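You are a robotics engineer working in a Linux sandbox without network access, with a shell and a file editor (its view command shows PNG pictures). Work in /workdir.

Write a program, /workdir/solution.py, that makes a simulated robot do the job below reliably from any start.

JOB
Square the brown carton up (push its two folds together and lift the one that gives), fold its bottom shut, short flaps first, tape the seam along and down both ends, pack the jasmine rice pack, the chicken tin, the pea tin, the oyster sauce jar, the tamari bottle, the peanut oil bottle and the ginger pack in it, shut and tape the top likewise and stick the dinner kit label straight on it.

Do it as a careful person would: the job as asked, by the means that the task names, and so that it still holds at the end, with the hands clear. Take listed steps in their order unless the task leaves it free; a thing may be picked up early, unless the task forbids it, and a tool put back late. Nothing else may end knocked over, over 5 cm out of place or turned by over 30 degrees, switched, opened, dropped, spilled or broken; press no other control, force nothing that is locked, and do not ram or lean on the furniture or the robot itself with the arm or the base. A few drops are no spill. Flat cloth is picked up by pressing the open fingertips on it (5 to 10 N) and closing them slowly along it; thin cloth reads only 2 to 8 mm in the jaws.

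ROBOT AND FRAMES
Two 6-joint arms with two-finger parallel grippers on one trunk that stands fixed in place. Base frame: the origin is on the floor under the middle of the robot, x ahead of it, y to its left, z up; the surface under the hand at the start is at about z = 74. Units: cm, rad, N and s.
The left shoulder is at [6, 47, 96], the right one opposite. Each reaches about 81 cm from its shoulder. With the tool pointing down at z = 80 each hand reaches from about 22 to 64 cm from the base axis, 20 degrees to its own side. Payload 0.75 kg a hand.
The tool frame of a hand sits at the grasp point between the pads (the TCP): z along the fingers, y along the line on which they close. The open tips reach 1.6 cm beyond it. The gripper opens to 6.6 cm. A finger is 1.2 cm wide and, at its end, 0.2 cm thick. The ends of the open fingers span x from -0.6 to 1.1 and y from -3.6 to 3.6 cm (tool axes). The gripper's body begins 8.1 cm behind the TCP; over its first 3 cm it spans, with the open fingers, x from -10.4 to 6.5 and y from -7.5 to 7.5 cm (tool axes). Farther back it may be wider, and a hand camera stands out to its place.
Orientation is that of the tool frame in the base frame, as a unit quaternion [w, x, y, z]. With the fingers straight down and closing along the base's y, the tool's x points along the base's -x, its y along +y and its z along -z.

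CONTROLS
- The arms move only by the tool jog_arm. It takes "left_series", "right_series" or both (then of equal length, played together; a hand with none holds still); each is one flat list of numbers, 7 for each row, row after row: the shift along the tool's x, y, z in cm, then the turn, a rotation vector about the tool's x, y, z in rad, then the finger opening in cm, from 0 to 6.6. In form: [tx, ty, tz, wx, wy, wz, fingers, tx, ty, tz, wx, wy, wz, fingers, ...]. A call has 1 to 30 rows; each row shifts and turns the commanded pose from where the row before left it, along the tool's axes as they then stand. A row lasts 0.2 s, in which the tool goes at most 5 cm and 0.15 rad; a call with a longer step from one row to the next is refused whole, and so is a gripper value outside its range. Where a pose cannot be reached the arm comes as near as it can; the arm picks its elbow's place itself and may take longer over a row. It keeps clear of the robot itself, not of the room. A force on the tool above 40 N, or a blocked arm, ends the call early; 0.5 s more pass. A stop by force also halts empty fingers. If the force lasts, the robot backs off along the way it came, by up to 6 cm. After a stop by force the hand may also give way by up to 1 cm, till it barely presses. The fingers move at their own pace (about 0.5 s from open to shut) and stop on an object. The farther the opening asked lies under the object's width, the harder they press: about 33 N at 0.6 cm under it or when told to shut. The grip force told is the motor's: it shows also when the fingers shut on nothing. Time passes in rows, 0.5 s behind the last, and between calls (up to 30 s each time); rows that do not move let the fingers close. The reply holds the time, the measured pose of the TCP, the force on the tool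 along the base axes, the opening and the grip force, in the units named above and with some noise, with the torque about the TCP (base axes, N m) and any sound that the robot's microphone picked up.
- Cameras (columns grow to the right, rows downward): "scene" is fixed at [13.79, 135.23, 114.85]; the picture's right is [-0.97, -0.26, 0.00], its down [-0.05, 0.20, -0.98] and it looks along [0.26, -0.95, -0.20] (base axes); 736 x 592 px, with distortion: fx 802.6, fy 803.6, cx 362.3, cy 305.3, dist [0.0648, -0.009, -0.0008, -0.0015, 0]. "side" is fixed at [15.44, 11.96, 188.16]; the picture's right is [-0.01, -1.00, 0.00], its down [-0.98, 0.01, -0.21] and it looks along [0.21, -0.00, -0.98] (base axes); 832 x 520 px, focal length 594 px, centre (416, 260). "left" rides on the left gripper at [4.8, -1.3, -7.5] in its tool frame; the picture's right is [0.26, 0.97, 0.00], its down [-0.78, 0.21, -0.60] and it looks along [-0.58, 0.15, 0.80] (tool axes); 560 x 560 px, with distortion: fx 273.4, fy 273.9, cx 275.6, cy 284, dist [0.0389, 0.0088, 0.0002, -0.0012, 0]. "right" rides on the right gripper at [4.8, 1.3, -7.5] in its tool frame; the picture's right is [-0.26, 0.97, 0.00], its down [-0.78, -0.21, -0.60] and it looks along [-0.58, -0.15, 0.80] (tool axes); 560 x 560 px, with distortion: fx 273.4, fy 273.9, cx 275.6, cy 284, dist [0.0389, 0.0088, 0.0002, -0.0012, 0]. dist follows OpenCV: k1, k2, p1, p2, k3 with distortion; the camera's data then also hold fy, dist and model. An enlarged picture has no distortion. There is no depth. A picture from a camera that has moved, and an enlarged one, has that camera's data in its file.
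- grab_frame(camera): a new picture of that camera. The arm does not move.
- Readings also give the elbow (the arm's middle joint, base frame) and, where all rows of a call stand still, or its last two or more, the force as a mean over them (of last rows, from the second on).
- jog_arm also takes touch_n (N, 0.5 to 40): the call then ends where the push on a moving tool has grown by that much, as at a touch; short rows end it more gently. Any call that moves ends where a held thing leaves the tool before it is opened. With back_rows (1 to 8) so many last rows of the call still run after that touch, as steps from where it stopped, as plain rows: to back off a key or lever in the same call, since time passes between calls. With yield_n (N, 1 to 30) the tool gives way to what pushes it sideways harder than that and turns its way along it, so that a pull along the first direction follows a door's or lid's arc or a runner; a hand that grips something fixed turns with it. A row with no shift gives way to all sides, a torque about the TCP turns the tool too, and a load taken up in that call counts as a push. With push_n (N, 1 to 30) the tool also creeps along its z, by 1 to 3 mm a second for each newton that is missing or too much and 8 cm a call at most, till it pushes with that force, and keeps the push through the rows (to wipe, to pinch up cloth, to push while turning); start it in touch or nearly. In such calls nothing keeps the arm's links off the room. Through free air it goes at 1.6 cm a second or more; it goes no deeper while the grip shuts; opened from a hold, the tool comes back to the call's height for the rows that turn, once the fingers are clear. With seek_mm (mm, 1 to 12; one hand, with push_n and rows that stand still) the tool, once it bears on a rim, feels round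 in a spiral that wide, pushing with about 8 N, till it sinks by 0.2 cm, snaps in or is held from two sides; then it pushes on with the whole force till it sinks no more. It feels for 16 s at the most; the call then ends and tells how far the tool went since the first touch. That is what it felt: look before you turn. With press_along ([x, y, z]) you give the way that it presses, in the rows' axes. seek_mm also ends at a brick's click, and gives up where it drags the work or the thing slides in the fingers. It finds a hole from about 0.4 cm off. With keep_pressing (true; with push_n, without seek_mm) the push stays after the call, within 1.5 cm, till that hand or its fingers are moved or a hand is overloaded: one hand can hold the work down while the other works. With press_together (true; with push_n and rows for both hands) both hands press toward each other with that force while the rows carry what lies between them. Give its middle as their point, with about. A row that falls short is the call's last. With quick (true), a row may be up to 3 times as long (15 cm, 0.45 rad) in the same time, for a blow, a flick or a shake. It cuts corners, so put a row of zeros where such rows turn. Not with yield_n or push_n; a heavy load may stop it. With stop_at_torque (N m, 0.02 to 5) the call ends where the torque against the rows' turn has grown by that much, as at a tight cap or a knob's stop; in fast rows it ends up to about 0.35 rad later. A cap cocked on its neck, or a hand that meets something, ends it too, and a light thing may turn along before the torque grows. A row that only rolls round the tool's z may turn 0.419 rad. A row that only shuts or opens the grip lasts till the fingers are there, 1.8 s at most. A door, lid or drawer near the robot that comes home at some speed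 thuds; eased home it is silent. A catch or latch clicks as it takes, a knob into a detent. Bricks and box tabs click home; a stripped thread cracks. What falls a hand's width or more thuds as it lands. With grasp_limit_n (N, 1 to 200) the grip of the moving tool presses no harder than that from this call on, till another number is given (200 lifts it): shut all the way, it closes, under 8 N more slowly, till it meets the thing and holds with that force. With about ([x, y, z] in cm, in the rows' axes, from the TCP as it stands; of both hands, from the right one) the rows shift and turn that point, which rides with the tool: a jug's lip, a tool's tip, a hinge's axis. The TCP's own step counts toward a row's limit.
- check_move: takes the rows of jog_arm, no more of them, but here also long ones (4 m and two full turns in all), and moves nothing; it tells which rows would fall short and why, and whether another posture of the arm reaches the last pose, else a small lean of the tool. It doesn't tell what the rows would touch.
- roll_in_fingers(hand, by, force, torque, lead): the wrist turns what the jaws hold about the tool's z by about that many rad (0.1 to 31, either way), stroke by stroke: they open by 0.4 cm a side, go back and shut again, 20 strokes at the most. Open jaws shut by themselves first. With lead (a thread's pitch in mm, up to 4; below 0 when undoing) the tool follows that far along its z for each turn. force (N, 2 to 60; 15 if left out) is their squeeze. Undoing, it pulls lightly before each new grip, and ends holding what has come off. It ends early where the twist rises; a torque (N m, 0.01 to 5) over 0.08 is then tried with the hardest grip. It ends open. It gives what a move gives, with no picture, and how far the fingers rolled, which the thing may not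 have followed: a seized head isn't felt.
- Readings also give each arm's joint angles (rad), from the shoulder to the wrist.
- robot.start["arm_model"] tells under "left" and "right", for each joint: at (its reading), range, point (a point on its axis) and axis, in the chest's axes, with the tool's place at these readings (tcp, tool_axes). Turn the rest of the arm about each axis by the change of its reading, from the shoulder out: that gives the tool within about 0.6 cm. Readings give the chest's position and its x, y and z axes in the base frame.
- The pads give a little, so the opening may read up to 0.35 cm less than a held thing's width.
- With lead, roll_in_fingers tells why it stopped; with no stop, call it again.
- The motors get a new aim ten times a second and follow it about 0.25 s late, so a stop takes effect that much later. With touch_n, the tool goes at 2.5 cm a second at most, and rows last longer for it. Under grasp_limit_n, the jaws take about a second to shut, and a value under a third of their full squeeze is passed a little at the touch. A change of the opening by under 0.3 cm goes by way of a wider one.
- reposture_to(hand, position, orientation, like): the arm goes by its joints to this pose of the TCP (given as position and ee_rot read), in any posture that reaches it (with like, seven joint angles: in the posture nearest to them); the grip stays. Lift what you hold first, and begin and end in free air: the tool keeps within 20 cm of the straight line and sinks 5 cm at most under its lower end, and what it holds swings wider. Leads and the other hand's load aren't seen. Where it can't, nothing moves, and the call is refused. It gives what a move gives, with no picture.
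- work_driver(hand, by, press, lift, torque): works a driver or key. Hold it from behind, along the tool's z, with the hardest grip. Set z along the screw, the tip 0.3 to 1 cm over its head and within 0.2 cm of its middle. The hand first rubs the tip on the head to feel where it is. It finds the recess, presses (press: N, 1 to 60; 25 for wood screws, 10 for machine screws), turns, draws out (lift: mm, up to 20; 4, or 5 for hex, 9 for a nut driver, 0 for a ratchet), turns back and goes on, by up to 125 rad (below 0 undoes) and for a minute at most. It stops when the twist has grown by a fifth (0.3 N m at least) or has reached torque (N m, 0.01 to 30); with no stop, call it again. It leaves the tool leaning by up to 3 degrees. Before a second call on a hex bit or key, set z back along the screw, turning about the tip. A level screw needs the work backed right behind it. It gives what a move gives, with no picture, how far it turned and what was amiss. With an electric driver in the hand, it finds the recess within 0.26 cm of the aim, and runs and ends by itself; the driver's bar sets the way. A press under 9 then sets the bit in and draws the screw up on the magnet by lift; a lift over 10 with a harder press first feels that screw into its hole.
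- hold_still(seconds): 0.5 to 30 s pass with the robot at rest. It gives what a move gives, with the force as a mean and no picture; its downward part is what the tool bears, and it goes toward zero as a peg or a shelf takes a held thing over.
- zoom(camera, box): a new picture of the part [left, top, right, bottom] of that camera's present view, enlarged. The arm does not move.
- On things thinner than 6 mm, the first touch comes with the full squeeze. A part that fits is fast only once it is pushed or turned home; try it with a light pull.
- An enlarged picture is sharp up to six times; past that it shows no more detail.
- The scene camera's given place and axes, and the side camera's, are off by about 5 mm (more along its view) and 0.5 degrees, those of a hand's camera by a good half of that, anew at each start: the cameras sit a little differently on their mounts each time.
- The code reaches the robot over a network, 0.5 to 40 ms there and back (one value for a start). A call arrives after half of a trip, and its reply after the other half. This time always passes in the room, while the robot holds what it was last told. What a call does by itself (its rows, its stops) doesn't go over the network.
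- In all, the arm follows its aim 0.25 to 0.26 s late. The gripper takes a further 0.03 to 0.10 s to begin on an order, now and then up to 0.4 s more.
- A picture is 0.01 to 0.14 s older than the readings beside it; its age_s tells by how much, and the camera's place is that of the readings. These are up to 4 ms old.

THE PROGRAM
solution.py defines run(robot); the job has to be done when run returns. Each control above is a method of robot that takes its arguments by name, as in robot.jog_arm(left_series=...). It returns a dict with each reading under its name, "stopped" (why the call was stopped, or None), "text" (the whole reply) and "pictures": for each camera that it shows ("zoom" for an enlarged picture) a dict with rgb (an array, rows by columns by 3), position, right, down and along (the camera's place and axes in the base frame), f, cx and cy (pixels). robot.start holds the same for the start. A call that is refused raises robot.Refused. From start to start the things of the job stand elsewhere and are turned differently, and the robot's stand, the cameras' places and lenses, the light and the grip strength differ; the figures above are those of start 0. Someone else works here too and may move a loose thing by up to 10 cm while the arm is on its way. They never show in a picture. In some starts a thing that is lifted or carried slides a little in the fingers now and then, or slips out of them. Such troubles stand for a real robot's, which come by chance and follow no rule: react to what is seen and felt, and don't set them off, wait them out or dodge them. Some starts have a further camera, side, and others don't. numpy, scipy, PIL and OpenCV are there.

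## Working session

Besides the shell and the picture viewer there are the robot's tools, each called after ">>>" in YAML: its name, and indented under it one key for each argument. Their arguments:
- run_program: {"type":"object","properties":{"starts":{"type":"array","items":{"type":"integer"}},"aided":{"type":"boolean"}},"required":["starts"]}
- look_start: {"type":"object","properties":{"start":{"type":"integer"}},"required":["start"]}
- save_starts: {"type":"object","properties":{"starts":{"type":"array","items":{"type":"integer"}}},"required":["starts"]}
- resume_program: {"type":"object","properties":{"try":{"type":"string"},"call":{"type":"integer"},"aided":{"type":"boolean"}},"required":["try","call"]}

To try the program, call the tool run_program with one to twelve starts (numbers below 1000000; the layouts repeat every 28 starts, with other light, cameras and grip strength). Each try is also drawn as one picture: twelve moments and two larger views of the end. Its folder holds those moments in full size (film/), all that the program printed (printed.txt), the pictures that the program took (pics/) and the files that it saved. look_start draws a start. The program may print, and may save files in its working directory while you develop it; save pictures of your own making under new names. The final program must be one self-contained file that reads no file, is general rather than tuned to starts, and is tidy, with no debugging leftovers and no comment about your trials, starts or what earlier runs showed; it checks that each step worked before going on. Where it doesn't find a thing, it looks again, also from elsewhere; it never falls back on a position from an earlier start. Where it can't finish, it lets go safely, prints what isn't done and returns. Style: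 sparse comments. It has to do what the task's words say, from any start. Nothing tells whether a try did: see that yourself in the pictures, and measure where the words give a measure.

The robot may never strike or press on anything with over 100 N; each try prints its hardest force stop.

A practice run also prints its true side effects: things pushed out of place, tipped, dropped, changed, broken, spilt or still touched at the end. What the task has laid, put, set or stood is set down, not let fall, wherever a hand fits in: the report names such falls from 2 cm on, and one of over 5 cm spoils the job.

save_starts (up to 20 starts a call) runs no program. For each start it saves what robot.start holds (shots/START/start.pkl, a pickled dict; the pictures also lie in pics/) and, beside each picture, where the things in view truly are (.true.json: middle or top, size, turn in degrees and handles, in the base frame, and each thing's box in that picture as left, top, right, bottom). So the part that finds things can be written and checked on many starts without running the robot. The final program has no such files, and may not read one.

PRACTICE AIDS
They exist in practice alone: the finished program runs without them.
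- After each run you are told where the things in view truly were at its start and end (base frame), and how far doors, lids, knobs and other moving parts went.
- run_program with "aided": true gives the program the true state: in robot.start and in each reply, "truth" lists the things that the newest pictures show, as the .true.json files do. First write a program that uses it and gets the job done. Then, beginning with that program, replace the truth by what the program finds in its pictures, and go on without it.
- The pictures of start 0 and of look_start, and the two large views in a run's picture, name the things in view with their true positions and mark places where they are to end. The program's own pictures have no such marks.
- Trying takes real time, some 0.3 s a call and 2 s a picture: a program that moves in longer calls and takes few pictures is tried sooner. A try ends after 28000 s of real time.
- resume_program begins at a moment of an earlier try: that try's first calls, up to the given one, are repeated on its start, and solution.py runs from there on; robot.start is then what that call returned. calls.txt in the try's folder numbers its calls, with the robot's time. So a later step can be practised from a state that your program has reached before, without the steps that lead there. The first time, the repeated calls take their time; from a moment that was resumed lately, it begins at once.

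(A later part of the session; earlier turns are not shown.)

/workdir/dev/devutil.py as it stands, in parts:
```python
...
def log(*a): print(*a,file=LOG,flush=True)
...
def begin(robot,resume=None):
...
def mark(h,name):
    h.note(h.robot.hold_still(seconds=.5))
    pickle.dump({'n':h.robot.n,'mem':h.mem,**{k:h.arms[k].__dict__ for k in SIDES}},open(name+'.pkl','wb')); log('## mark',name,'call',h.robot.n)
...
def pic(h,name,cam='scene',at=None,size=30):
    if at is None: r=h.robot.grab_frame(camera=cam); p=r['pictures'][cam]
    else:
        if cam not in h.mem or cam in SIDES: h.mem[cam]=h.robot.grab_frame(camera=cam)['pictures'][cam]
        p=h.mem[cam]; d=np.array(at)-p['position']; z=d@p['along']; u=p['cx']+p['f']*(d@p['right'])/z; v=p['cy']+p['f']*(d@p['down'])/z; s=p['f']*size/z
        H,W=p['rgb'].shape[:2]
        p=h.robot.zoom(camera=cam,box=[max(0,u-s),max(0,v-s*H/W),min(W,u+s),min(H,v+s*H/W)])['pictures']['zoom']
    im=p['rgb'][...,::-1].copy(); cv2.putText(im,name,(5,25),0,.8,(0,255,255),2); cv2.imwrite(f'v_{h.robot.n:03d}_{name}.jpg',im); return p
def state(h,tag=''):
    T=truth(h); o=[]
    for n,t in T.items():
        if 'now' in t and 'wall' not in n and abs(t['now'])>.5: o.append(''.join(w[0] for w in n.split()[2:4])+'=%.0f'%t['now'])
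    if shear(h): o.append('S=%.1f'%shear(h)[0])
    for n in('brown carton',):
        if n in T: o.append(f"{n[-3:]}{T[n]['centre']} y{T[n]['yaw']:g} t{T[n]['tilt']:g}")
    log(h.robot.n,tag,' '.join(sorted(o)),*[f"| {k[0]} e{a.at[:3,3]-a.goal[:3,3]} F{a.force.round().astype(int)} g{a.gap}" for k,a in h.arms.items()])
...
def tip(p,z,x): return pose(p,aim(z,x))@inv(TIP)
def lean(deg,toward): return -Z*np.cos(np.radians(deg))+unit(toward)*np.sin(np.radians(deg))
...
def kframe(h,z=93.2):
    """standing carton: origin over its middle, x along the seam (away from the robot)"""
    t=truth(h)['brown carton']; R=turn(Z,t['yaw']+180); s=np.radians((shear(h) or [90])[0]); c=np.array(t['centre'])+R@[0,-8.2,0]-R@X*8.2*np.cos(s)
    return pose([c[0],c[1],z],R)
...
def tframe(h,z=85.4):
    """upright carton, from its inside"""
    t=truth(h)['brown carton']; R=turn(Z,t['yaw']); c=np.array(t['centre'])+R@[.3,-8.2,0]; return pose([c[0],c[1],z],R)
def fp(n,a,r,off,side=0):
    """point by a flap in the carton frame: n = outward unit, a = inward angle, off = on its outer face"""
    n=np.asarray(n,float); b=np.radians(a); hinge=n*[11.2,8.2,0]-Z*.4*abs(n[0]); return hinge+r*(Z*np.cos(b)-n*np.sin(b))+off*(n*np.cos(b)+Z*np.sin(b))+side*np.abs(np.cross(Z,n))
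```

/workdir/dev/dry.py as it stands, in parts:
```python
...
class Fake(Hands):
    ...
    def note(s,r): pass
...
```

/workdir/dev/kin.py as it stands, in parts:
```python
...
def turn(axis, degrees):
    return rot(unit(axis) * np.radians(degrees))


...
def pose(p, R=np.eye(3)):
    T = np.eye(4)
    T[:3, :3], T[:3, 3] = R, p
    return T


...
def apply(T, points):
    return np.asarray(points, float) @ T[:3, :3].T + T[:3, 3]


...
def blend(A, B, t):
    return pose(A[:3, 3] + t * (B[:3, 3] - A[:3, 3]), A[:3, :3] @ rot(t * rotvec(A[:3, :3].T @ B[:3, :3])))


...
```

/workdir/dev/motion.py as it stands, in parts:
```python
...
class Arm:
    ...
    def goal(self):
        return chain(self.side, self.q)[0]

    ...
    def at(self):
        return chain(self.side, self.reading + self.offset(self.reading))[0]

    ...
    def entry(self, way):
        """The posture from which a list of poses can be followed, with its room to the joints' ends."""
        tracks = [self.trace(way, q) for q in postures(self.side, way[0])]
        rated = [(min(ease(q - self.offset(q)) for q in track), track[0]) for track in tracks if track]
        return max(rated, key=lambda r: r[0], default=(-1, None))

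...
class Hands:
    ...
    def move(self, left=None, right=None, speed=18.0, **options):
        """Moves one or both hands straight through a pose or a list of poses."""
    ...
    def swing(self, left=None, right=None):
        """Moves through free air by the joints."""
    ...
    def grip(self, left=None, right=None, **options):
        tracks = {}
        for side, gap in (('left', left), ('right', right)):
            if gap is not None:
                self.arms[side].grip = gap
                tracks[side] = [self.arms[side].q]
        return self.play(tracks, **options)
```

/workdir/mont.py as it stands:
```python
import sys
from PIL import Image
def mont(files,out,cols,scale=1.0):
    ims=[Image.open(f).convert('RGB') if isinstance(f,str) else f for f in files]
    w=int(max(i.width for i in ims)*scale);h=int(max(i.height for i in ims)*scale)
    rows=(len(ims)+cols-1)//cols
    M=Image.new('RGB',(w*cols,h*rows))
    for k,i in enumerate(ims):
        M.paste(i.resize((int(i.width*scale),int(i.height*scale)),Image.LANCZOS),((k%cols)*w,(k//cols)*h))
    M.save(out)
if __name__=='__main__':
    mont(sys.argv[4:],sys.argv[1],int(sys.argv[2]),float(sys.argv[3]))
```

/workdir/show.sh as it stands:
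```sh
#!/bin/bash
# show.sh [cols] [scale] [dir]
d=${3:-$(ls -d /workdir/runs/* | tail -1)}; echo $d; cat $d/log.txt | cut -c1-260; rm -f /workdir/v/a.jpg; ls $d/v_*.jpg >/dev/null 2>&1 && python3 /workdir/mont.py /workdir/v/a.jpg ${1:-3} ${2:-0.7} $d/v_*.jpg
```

```bash
cd /workdir; ./show.sh 5 .5
```

```text
/workdir/runs/055_start26
378 in ([66.7, -31.0, 81.5], array([ 37.3, -17.3,  -4. ]), -90.0, 0, [81.4, 81.6]) 3.59 [ 0.2 -0.1  0.3] [-0.2 -0.1 -0.2]
380 lift ([66.7, -31.0, 81.8], array([ 37.3, -17.3,  -3.7]), -90.0, 0, [81.5, 82.1]) 3.59 [ 0.2 -0.3 -0.2] [-0.2 -0.1 -0.3]
382 shut ([67.0, -30.9, 82.7], array([ 37.5, -17.1,  -2.8]), -90.0, 0, [81.5, 84.0]) 0.0 [ 0.2 -0.2 -0.2] [-0.2 -0.1 -0.3]
384 off ([57.1, -30.8, 92.2], array([ 28.4, -20.8,   6.7]), -90.0, 51, [87.9, 96.5]) 0.0 [-0.  -0.1 -0.4] [-0.3 -0.  -0.3]
387 over ([38.1, -4.3, 91.3], array([ 0.6, -3.6,  5.8]), -112.0, 47, [87.3, 95.3]) 0.0 [-0.1 -0.2 -0.2] [-0.3 -0.  -0.3]
## mark over call 389
390 down ([37.6, -3.9, 86.8], array([ 0. , -3.5,  1.3]), -112.0, 5, [85.5, 88.1]) 0.0 [-0.1 -0.1 -0.4] [-0.3 -0.  -0.3]
393 press ([37.6, -3.9, 86.7], array([ 0. , -3.5,  1.2]), -112.0, 2, [85.5, 87.9]) 0.0 [-0.1 -0.2 -0.7] [ 0.  -0.4  1. ]
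396 open ([37.4, -3.8, 86.3], array([-0.2, -3.4,  0.8]), -112.0, 2, [85.5, 87.1]) 1.18 [-0.2 -0.1 -0.4] [ 0.  -0.4  0.9]
398 out ([37.3, -3.8, 85.6], array([-0.3, -3.5,  0.1]), -112.0, 2, [85.5, 85.7]) 1.17 [-0.2 -0.3 -0.9] [ 0.  -0.4  0.9]
401 free ([37.3, -3.8, 85.5], array([-0.3, -3.5,  0. ]), -112.0, 0, [85.5, 85.5]) 1.17 [-0.  -0.3 -0.9] [-0.1 -0.2 -0.7]
## mark laid call 403
404 0 ([37.3, -3.8, 85.5], array([-0.3, -3.5,  0. ]), -112.0, 0, [85.5, 85.5]) 1.17 [ 0.  -0.3 -0.9] [-0.1  0.1 -0.7]
405 -2.5 ([37.3, -3.8, 85.5], array([-0.3, -3.5,  0. ]), -112.0, 0, [85.5, 85.5]) 1.17 [ 0.  -0.3 -0.9] [-0.   0.1 -0.5]
406 -5 ([37.3, -3.8, 85.5], array([-0.3, -3.5,  0. ]), -112.0, 0, [85.5, 85.6]) 1.17 [ 0.  -0.4 -0.9] [-0.2 -0.2 -0.6]
407 5 ([37.3, -3.8, 85.5], array([-0.3, -3.5,  0. ]), -112.0, 0, [85.5, 85.5]) 1.17 [ 0.  -0.4 -0.8] [-0.   0.1 -0.7]
408 end ([37.3, -3.8, 85.5], array([-0.3, -3.5,  0. ]), -112.0, 0, [85.5, 85.5]) 1.17 [ 0.  -0.4 -0.8] [-0.1 -0.  -0. ]
## mark done call 411
```

View /workdir/v/a.jpg

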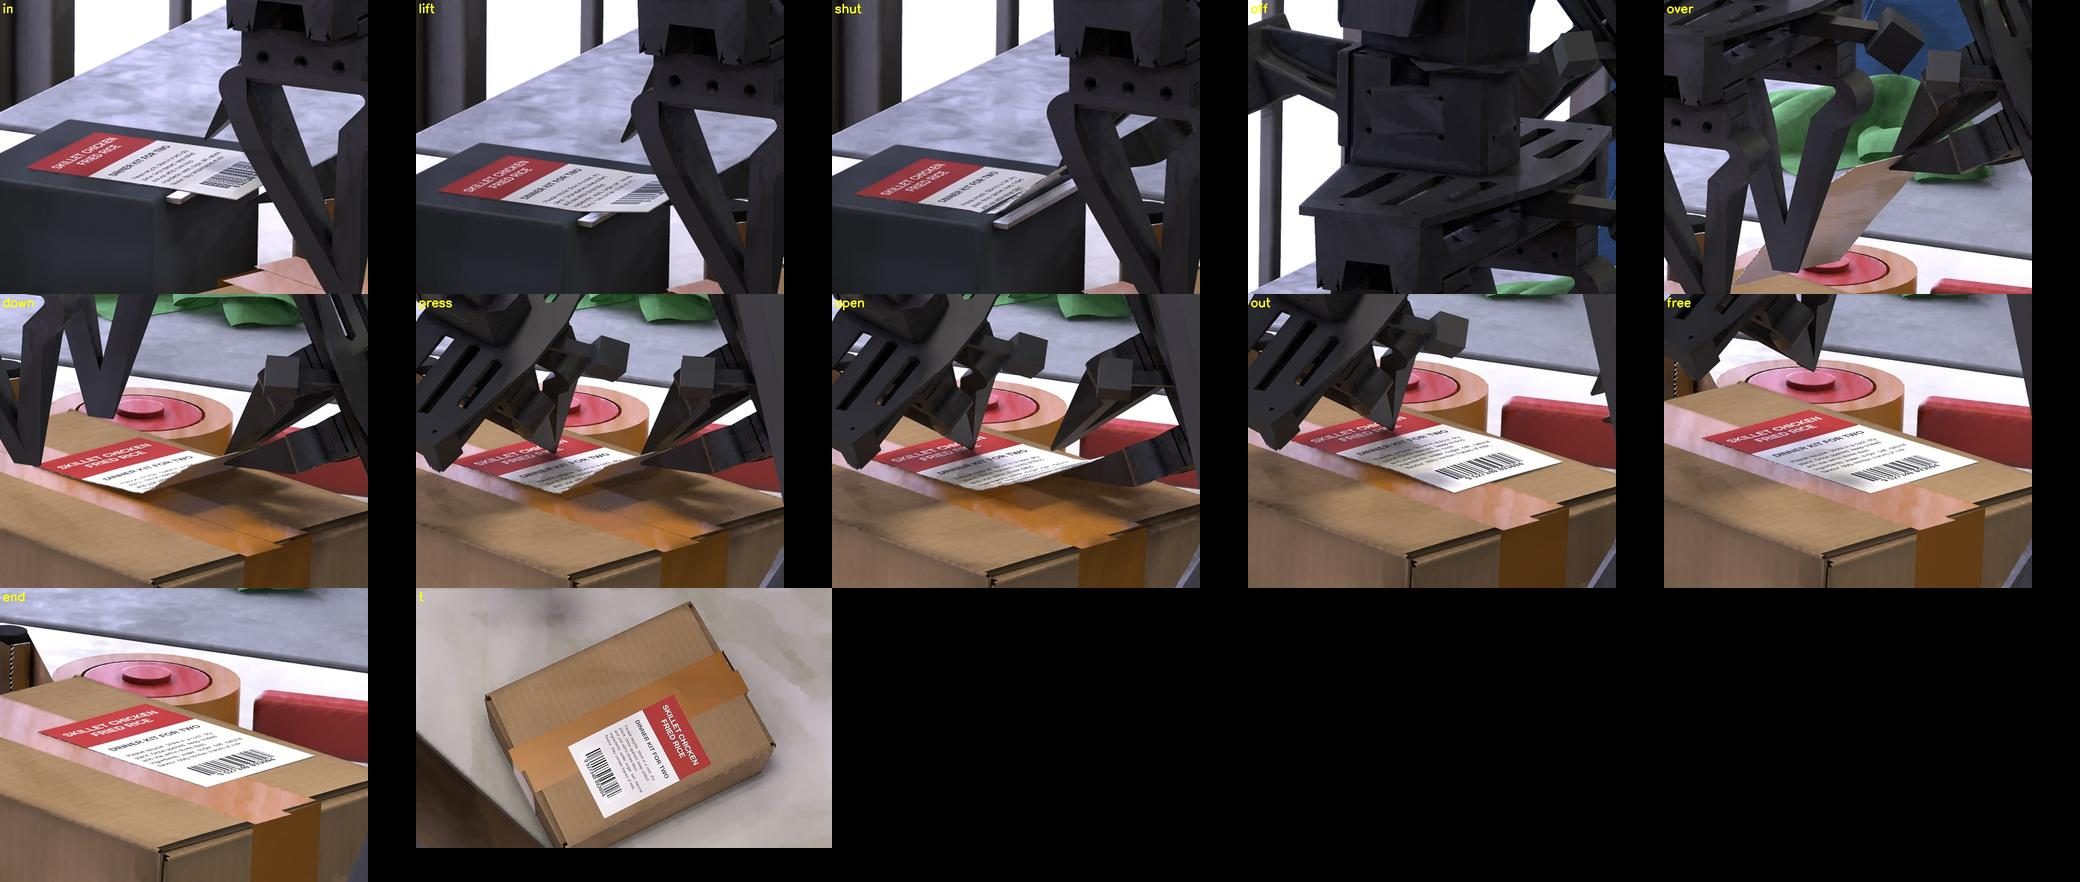

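```bash
cd /workdir; cat > solution.py <<'E'
import sys; sys.path.insert(0,'/workdir/dev')
from devutil import *
def run(robot):
    h=begin(robot,'053_start26/wall'); K=tframe(h,85.35); GT=h.mem['GT']
    def P(x,z,a): return K@pose([x,0,z],np.column_stack([-Z,X,-Y])@turn(Z,a))@pose([-14.1,5,0])@GT
    def go(*A,speed=4):
        for a in A:
            h.move(right=P(*a),speed=speed); G=inv(K)@h.right.at@inv(GT); log(h.robot.n,a,'roller',apply(G,[14.1,-5,0]),h.right.force)
    go((14,-4,-5),(9.3,-4,-7),(14,-4,-5),(14,4,0),(1,4,0)); pic(h,'a','side',apply(K,[8,0,0]),10); go((1,.6,0),(1,4,0)); pic(h,'b','side',apply(K,[8,0,0]),10); pic(h,'b','scene',apply(K,[8,0,0]),8)
    h.move([pose([0,0,3])@h.left.goal,pose([-5,18,12])@h.left.goal]); state(h); pic(h,'c','scene',apply(K,[3,0,0]),14); h.note(h.robot.hold_still(seconds=20)); state(h)
    go((1,.6,0),*[(x,.6,0) for x in np.arange(0,-11,-1)]); state(h); go((-10,5,0)); pic(h,'d','scene',apply(K,[3,0,0]),14);pic(h,'d','side',apply(K,[3,0,0]),14)
E
```

```text
(no output)
```

>>> resume_program:
  try: "053_start26"
  call: 322
  aided: true

```text
start 26: the program ran to its end; ended at 673 s after 28 calls; force stops 0; side effects: kit gun is still touched; picture: runs/056_start26/film.png
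truly, at the start (base frame, cm): brown carton middle [44.7, 8.0, 74.2], turned -90.0 degrees; jasmine rice pack middle [31.3, 38.6, 78.4], turned 162.0 degrees; brown carton inside top [39.7, 8.0, 82.3], turned -90.0 degrees; chicken tin middle [53.1, 30.5, 77.0], turned 168.0 degrees; pea tin middle [63.1, 13.4, 77.7], turned 106.0 degrees; oyster sauce jar middle [35.6, 47.8, 77.3], turned -118.0 degrees; tamari bottle middle [61.1, 44.0, 78.5], turned 158.0 degrees; peanut oil bottle middle [52.9, 22.9, 78.0], turned 94.0 degrees; ginger pack middle [38.9, 40.2, 77.0], turned 29.0 degrees; dinner kit label middle [66.7, -31.0, 81.5], turned -90.0 degrees; brown carton back bottom flap middle [35.1, -8.0, 75.1], turned to 0.0 degrees (shut 90.0, open 0.0); brown carton front bottom flap middle [35.1, 8.0, 74.2], turned to 0.0 degrees (shut 90.0, open 0.0); brown carton left bottom flap middle [35.5, 11.0, 74.8], turned to 0.0 degrees (shut 90.0, open 0.0); brown carton back wall middle [44.7, -8.0, 75.1], turned to 178.0 degrees (shut 90.0, open 0.0); brown carton left wall middle [44.7, 11.0, 74.8], turned to 2.0 degrees (shut 90.0, open 0.0); brown carton back top flap middle [54.3, -8.0, 75.1], turned to 0.0 degrees (shut 90.0, open 0.0)
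truly, at the end (base frame, cm): brown carton middle [42.0, 7.0, 79.7], turned -22.0 degrees; dinner kit label middle [66.7, -31.0, 81.5], turned -90.0 degrees; red tape gun middle [34.5, 1.4, 103.7], turned -124.0 degrees; brown carton left top flap middle [32.6, 2.2, 84.9], turned to 89.7 degrees (shut 90.0, open 0.0); brown carton front top flap middle [40.4, 3.3, 85.3], turned to 90.0 degrees (shut 90.0, open 0.0); brown carton left wall middle [28.8, 3.6, 79.7], turned to 87.6 degrees (shut 90.0, open 0.0); brown carton back top flap middle [37.9, -4.6, 85.3], turned to 90.0 degrees (shut 90.0, open 0.0); brown carton right top flap middle [45.7, -3.5, 84.9], turned to 89.7 degrees (shut 90.0, open 0.0); brown carton back wall middle [36.3, -8.3, 79.7], turned to 92.4 degrees (shut 90.0, open 0.0); brown carton right wall middle [49.5, -4.9, 79.7], turned to 87.6 degrees (shut 90.0, open 0.0)
truly, parts that move: brown carton back bottom flap turns from 90 (shut) to 0 (open) degrees: 0 at the start, 0 to 0 on the way, 0 at the end; brown carton front bottom flap turns from 90 (shut) to 0 (open) degrees: 0 at the start, 0 to 90 on the way, 90 at the end; brown carton left bottom flap turns from 90 (shut) to 0 (open) degrees: 0 at the start, 0 to 0 on the way, 0 at the end; brown carton back wall turns from 90 (shut) to 0 (open) degrees: 178 at the start, 92.4 to 178 on the way, 92.4 at the end; brown carton left wall turns from 90 (shut) to 0 (open) degrees: 2 at the start, 2 to 87.6 on the way, 87.6 at the end; brown carton back top flap turns from 90 (shut) to 0 (open) degrees: 0 at the start, 0 to 90.3 on the way, 90 at the end; brown carton front top flap turns from 90 (shut) to 0 (open) degrees: 90.1 at the start, 35.4 to 90.2 on the way, 90 at the end; brown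 carton left top flap turns from 90 (shut) to 0 (open) degrees: 89.8 at the start, 89.1 to 90 on the way, 89.7 at the end
```

```bash
cd /workdir; ./show.sh 3 .7
```

```text
/workdir/runs/056_start26
323 (14, -4, -5) roller [14.2  0.3 -3.2] [-17.8  -8.   -6.8]
   -- call 324 {'heard': 'rip'}
324 (9.3, -4, -7) roller [11.3 -0.1 -4.6] [19.5  6.8 -4.5]
325 (14, -4, -5) roller [14.3  0.3 -3.3] [-16.5  -7.7  -6.7]
326 (14, 4, 0) roller [14.   0.1  3.5] [  0.9   0.1 -10.8]
   -- call 327 {'heard': 'snap'}
327 (1, 4, 0) roller [1.2 0.5 3.5] [12.8 10.1 -1.2]
   -- call 329 {'heard': 'rip'}
329 (1, 0.6, 0) roller [1.5 1.3 1.7] [9.6 7.6 9.3]
330 (1, 4, 0) roller [1.1 0.3 3.8] [-0.4 -1.7 -9.3]
333  S=87.6 bt=73 fb=90 ft=73 lt=89 rt=89 ton[42.0, 7.0, 79.7] y-22 t90 | l e[-0.2 -0.1 -0.3] F[ 5 -6  0] g6.6 | r e[0.1 0.2 0. ] F[ 1  2 -8] g2.15
   -- call 335 {'heard': 'rip'}
335  S=87.6 bt=66 fb=90 ft=65 lt=89 rt=89 ton[42.0, 7.0, 79.7] y-22 t90 | l e[-0.3  0.2 -0.4] F[ 2 -2 -2] g6.6 | r e[0.  0.1 0.9] F[ 4  4 -3] g2.15
   -- call 336 {'heard': 'rip'}
336 (1, 0.6, 0) roller [0.9 1.1 2.2] [2.4 2.5 5.2]
337 (np.int64(0), 0.6, 0) roller [0.5 0.8 1.6] [10.4  8.1  3.3]
   -- call 338 {'heard': 'rip'}
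338 (np.int64(-1), 0.6, 0) roller [-0.5  0.9  1.7] [9.6 7.3 4.1]
339 (np.int64(-2), 0.6, 0) roller [-1.6  1.   1.7] [10.   7.5  3.9]
   -- call 340 {'heard': 'rip'}
340 (np.int64(-3), 0.6, 0) roller [-2.5  0.8  1.7] [9.4 7.7 4. ]
341 (np.int64(-4), 0.6, 0) roller [-3.5  1.   1.7] [9.6 8.7 4.6]
   -- call 342 {'heard': 'rip'}
342 (np.int64(-5), 0.6, 0) roller [-4.4  0.9  1.6] [9.6 8.6 4.3]
343 (np.int64(-6), 0.6, 0) roller [-5.5  0.9  1.6] [9.1 9.6 3.6]
   -- call 344 {'heard': 'rip'}
344 (np.int64(-7), 0.6, 0) roller [-6.5  1.   1.7] [8.2 9.3 4.3]
   -- call 345 {'heard': 'rip'}
345 (np.int64(-8), 0.6, 0) roller [-7.6  1.1  1.7] [8.1 9.1 3.8]
346 (np.int64(-9), 0.6, 0) roller [-8.7  1.1  1.7] [7.3 9.1 3.5]
   -- call 347 {'heard': 'rip'}
347 (np.int64(-10), 0.6, 0) roller [-9.7  1.1  1.6] [ 8.2 10.1  3.7]
347  S=87.6 bt=90 fb=90 ft=90 lt=90 rt=90 ton[42.0, 7.0, 79.7] y-22 t90 | l e[-0.4  0.3 -0.4] F[ 2 -2 -1] g6.6 | r e[0.3 0.1 1.1] F[ 8 10  4] g2.15
348 (-10, 5, 0) roller [-10.1   0.3   4.6] [  0.3   0.2 -11.1]
```

View /workdir/v/a.jpg

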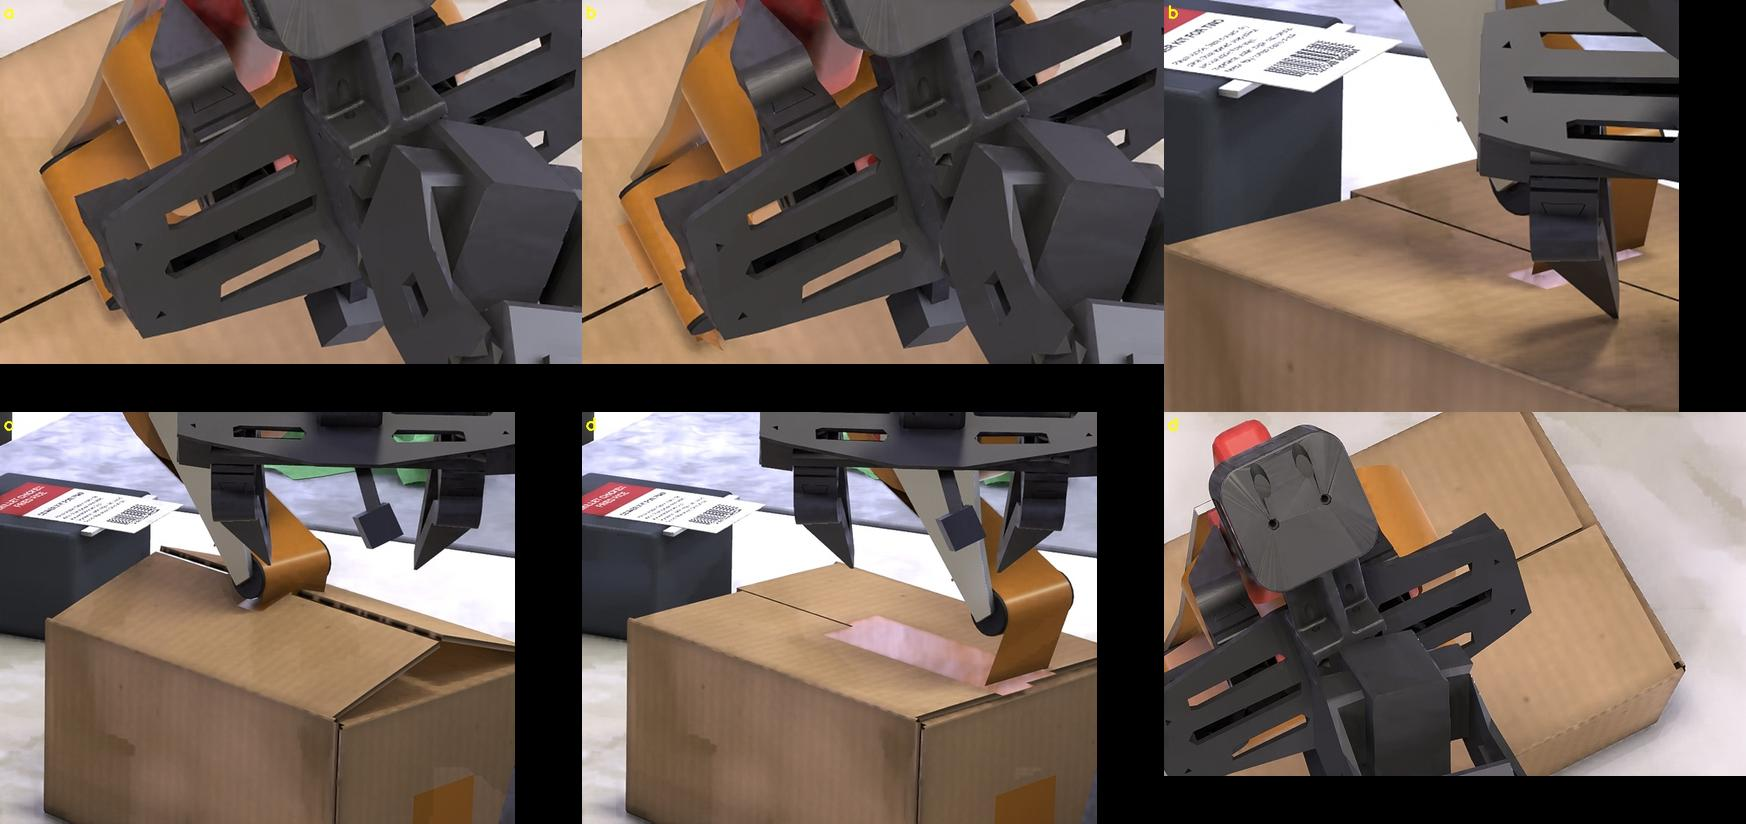

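```bash
cd /workdir; cat > solution.py <<'E'
import sys; sys.path.insert(0,'/workdir/dev')
from devutil import *
def run(robot):
    h=begin(robot,'030_start26/r168'); h.grip(left=0); K=kframe(h); K2=pose([40,-5,93.2],turn(Z,-25))
    if not h.robot.n: K=pose([38,-.5,93.2])
    h.move(*[[pose([0,0,.7*(t<1)])@blend(K,K2,t)@inv(K)@a.goal for t in(0,.25,.5,.75,1)] for a in(h.left,h.right)],speed=8); state(h); h.grip(3,3); h.move(*[a.goal@pose([0,0,-6]) for a in(h.left,h.right)],speed=8); state(h); mark(h,'spot')
    K=kframe(h) if h.robot.n else K2; h.left.grip=h.right.grip=0
    def S(s,a,off,y=0,t=25,r=6,d=0): return K@tip(fp(-s*X,a,r,off,s*y),lean(t,-s*Y+s*d*X),s*Y)
    def way(s): return [pose([0,0,4])@S(s,0,2.5),S(s,0,2.5),S(s,0,1.2),S(s,25,.6),S(s,50,.5),S(s,75,.3,t=20),S(s,92,.2,t=15)]
    W=[way(1),way(-1)]; o=[h.arms[k].entry(w) for k,w in zip(SIDES,W)]; log(o)
    h.swing(o[0][1],o[1][1])
    for a,b in((1,4),(4,7)): h.move(W[0][a:b],W[1][a:b],speed=8); state(h,b)
    def Wd(x,z,y=1,t=20): return K@tip([x,y,z],lean(t,-Y),Y)
    h.move(Wd(-8,8)); state(h,'rest'); h.left.grip=6.6; h.move(Wd(-6.5,8)); 
    h.move([Wd(-4,5.5),Wd(-1.5,2.5),Wd(-.8,1.2),Wd(0,.3),Wd(0,-1.6,2)],S(-1,100,.2,0,20,5.5),speed=6); state(h,'wedge')
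    h.move(right=[S(-1,90,10,3,40),S(-1,90,11,16,40)]); state(h,'alone'); pic(h,'b','side',[40,0,85],25); mark(h,'wedge')
    def Lg(s,a,off,t,r=6): return K@tip(fp(s*Y,a,r,off,0),lean(t,-s*Y),-s*Y)
    s=-1; h.swing(right=Lg(s,0,3,45,12))
    for w in[Lg(s,0,2,45),Lg(s,25,.5,45),Lg(s,50,.5,45),Lg(s,75,.3,45,5.5),Lg(s,90,-.4,45,5)]: h.move(right=w,speed=8); state(h)
    pic(h,'c','side',[40,0,85],25)
E
python3 dev/dry.py
```

```text
[(np.float64(0.46390362730678225), array([-1. ,  0.3,  1.2, -0.4,  1.4,  1.1])), (np.float64(0.5777557221314726), array([ 0.6,  0.6,  0.8,  0.2,  1.4, -0.6]))]
hands near -2.5 line [12]
hands near -0.3 line [14]
hands near -0.5 line [14]Traceback (most recent call last):
  File "/workdir/dev/dry.py", line 25, in <module>
    runpy.run_path('/workdir/solution.py')['run'](None); print('dry ok')
    ~~~~~~~~~~~~~~~~~~~~~~~~~~~~~~~~~~~~~~~~~~~~~^^^^^^
  File "/workdir/solution.py", line 15, in run
    h.move([Wd(-4,5.5),Wd(-1.5,2.5),Wd(-.8,1.2),Wd(0,.3),Wd(0,-1.6,2)],S(-1,100,.2,0,20,5.5),speed=6); state(h,'wedge')
    ~~~~~~^^^^^^^^^^^^^^^^^^^^^^^^^^^^^^^^^^^^^^^^^^^^^^^^^^^^^^^^^^^^^^^^^^^^^^^^^^^^^^^^^^^^^^^^^^^
  File "/workdir/dev/motion.py", line 143, in move
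    q = self.arms[side].solve(blend(way[k], way[k + 1], s - k), q)
  File "/workdir/dev/motion.py", line 62, in solve
    raise Trouble(f'the {self.side} hand cannot reach {T[:3, 3].round()}')
motion.Trouble: the left hand cannot reach [41. -4. 95.]
```

```bash
cd /workdir; ls; ls dev; wc -l dev/*.py; ls runs | tail -30; nproc; free -g
```

```text
dev
mont.py
pics
runs
shots
show.sh
solution.py
start0
summ.py
v
__pycache__
a1.py
a2.py
a3.py
a4.py
a5.py
a6.py
bot0.py
cal.pkl
calib.pkl
calposes.py
camera.py
devutil.py
dry.py
g1.py
kin.py
layouts.py
motion.py
p1.py
p2.py
p3.py
room.py
truecam.py
   33 dev/a1.py
   54 dev/a2.py
   27 dev/a3.py
   15 dev/a4.py
   13 dev/a5.py
   18 dev/a6.py
   35 dev/bot0.py
   16 dev/calposes.py
   45 dev/camera.py
   84 dev/devutil.py
   25 dev/dry.py
   17 dev/g1.py
  128 dev/kin.py
   25 dev/layouts.py
  177 dev/motion.py
   12 dev/p1.py
   17 dev/p2.py
   50 dev/p3.py
   43 dev/room.py
   20 dev/truecam.py
  854 total
027_start26
028_start26
029_start26
030_start26
031_start26
032_start26
033_start26
034_start26
035_start26
036_start26
037_start26
038_start26
039_start26
040_start26
041_start26
042_start26
043_start26
044_start26
045_start26
046_start26
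047_start26
048_start26
049_start26
050_start26
051_start26
052_start26
053_start26
054_start26
055_start26
056_start26
2
               total        used        free      shared  buff/cache   available
Mem:               3           0           3           0           0           3
Swap:              0           0           0
```

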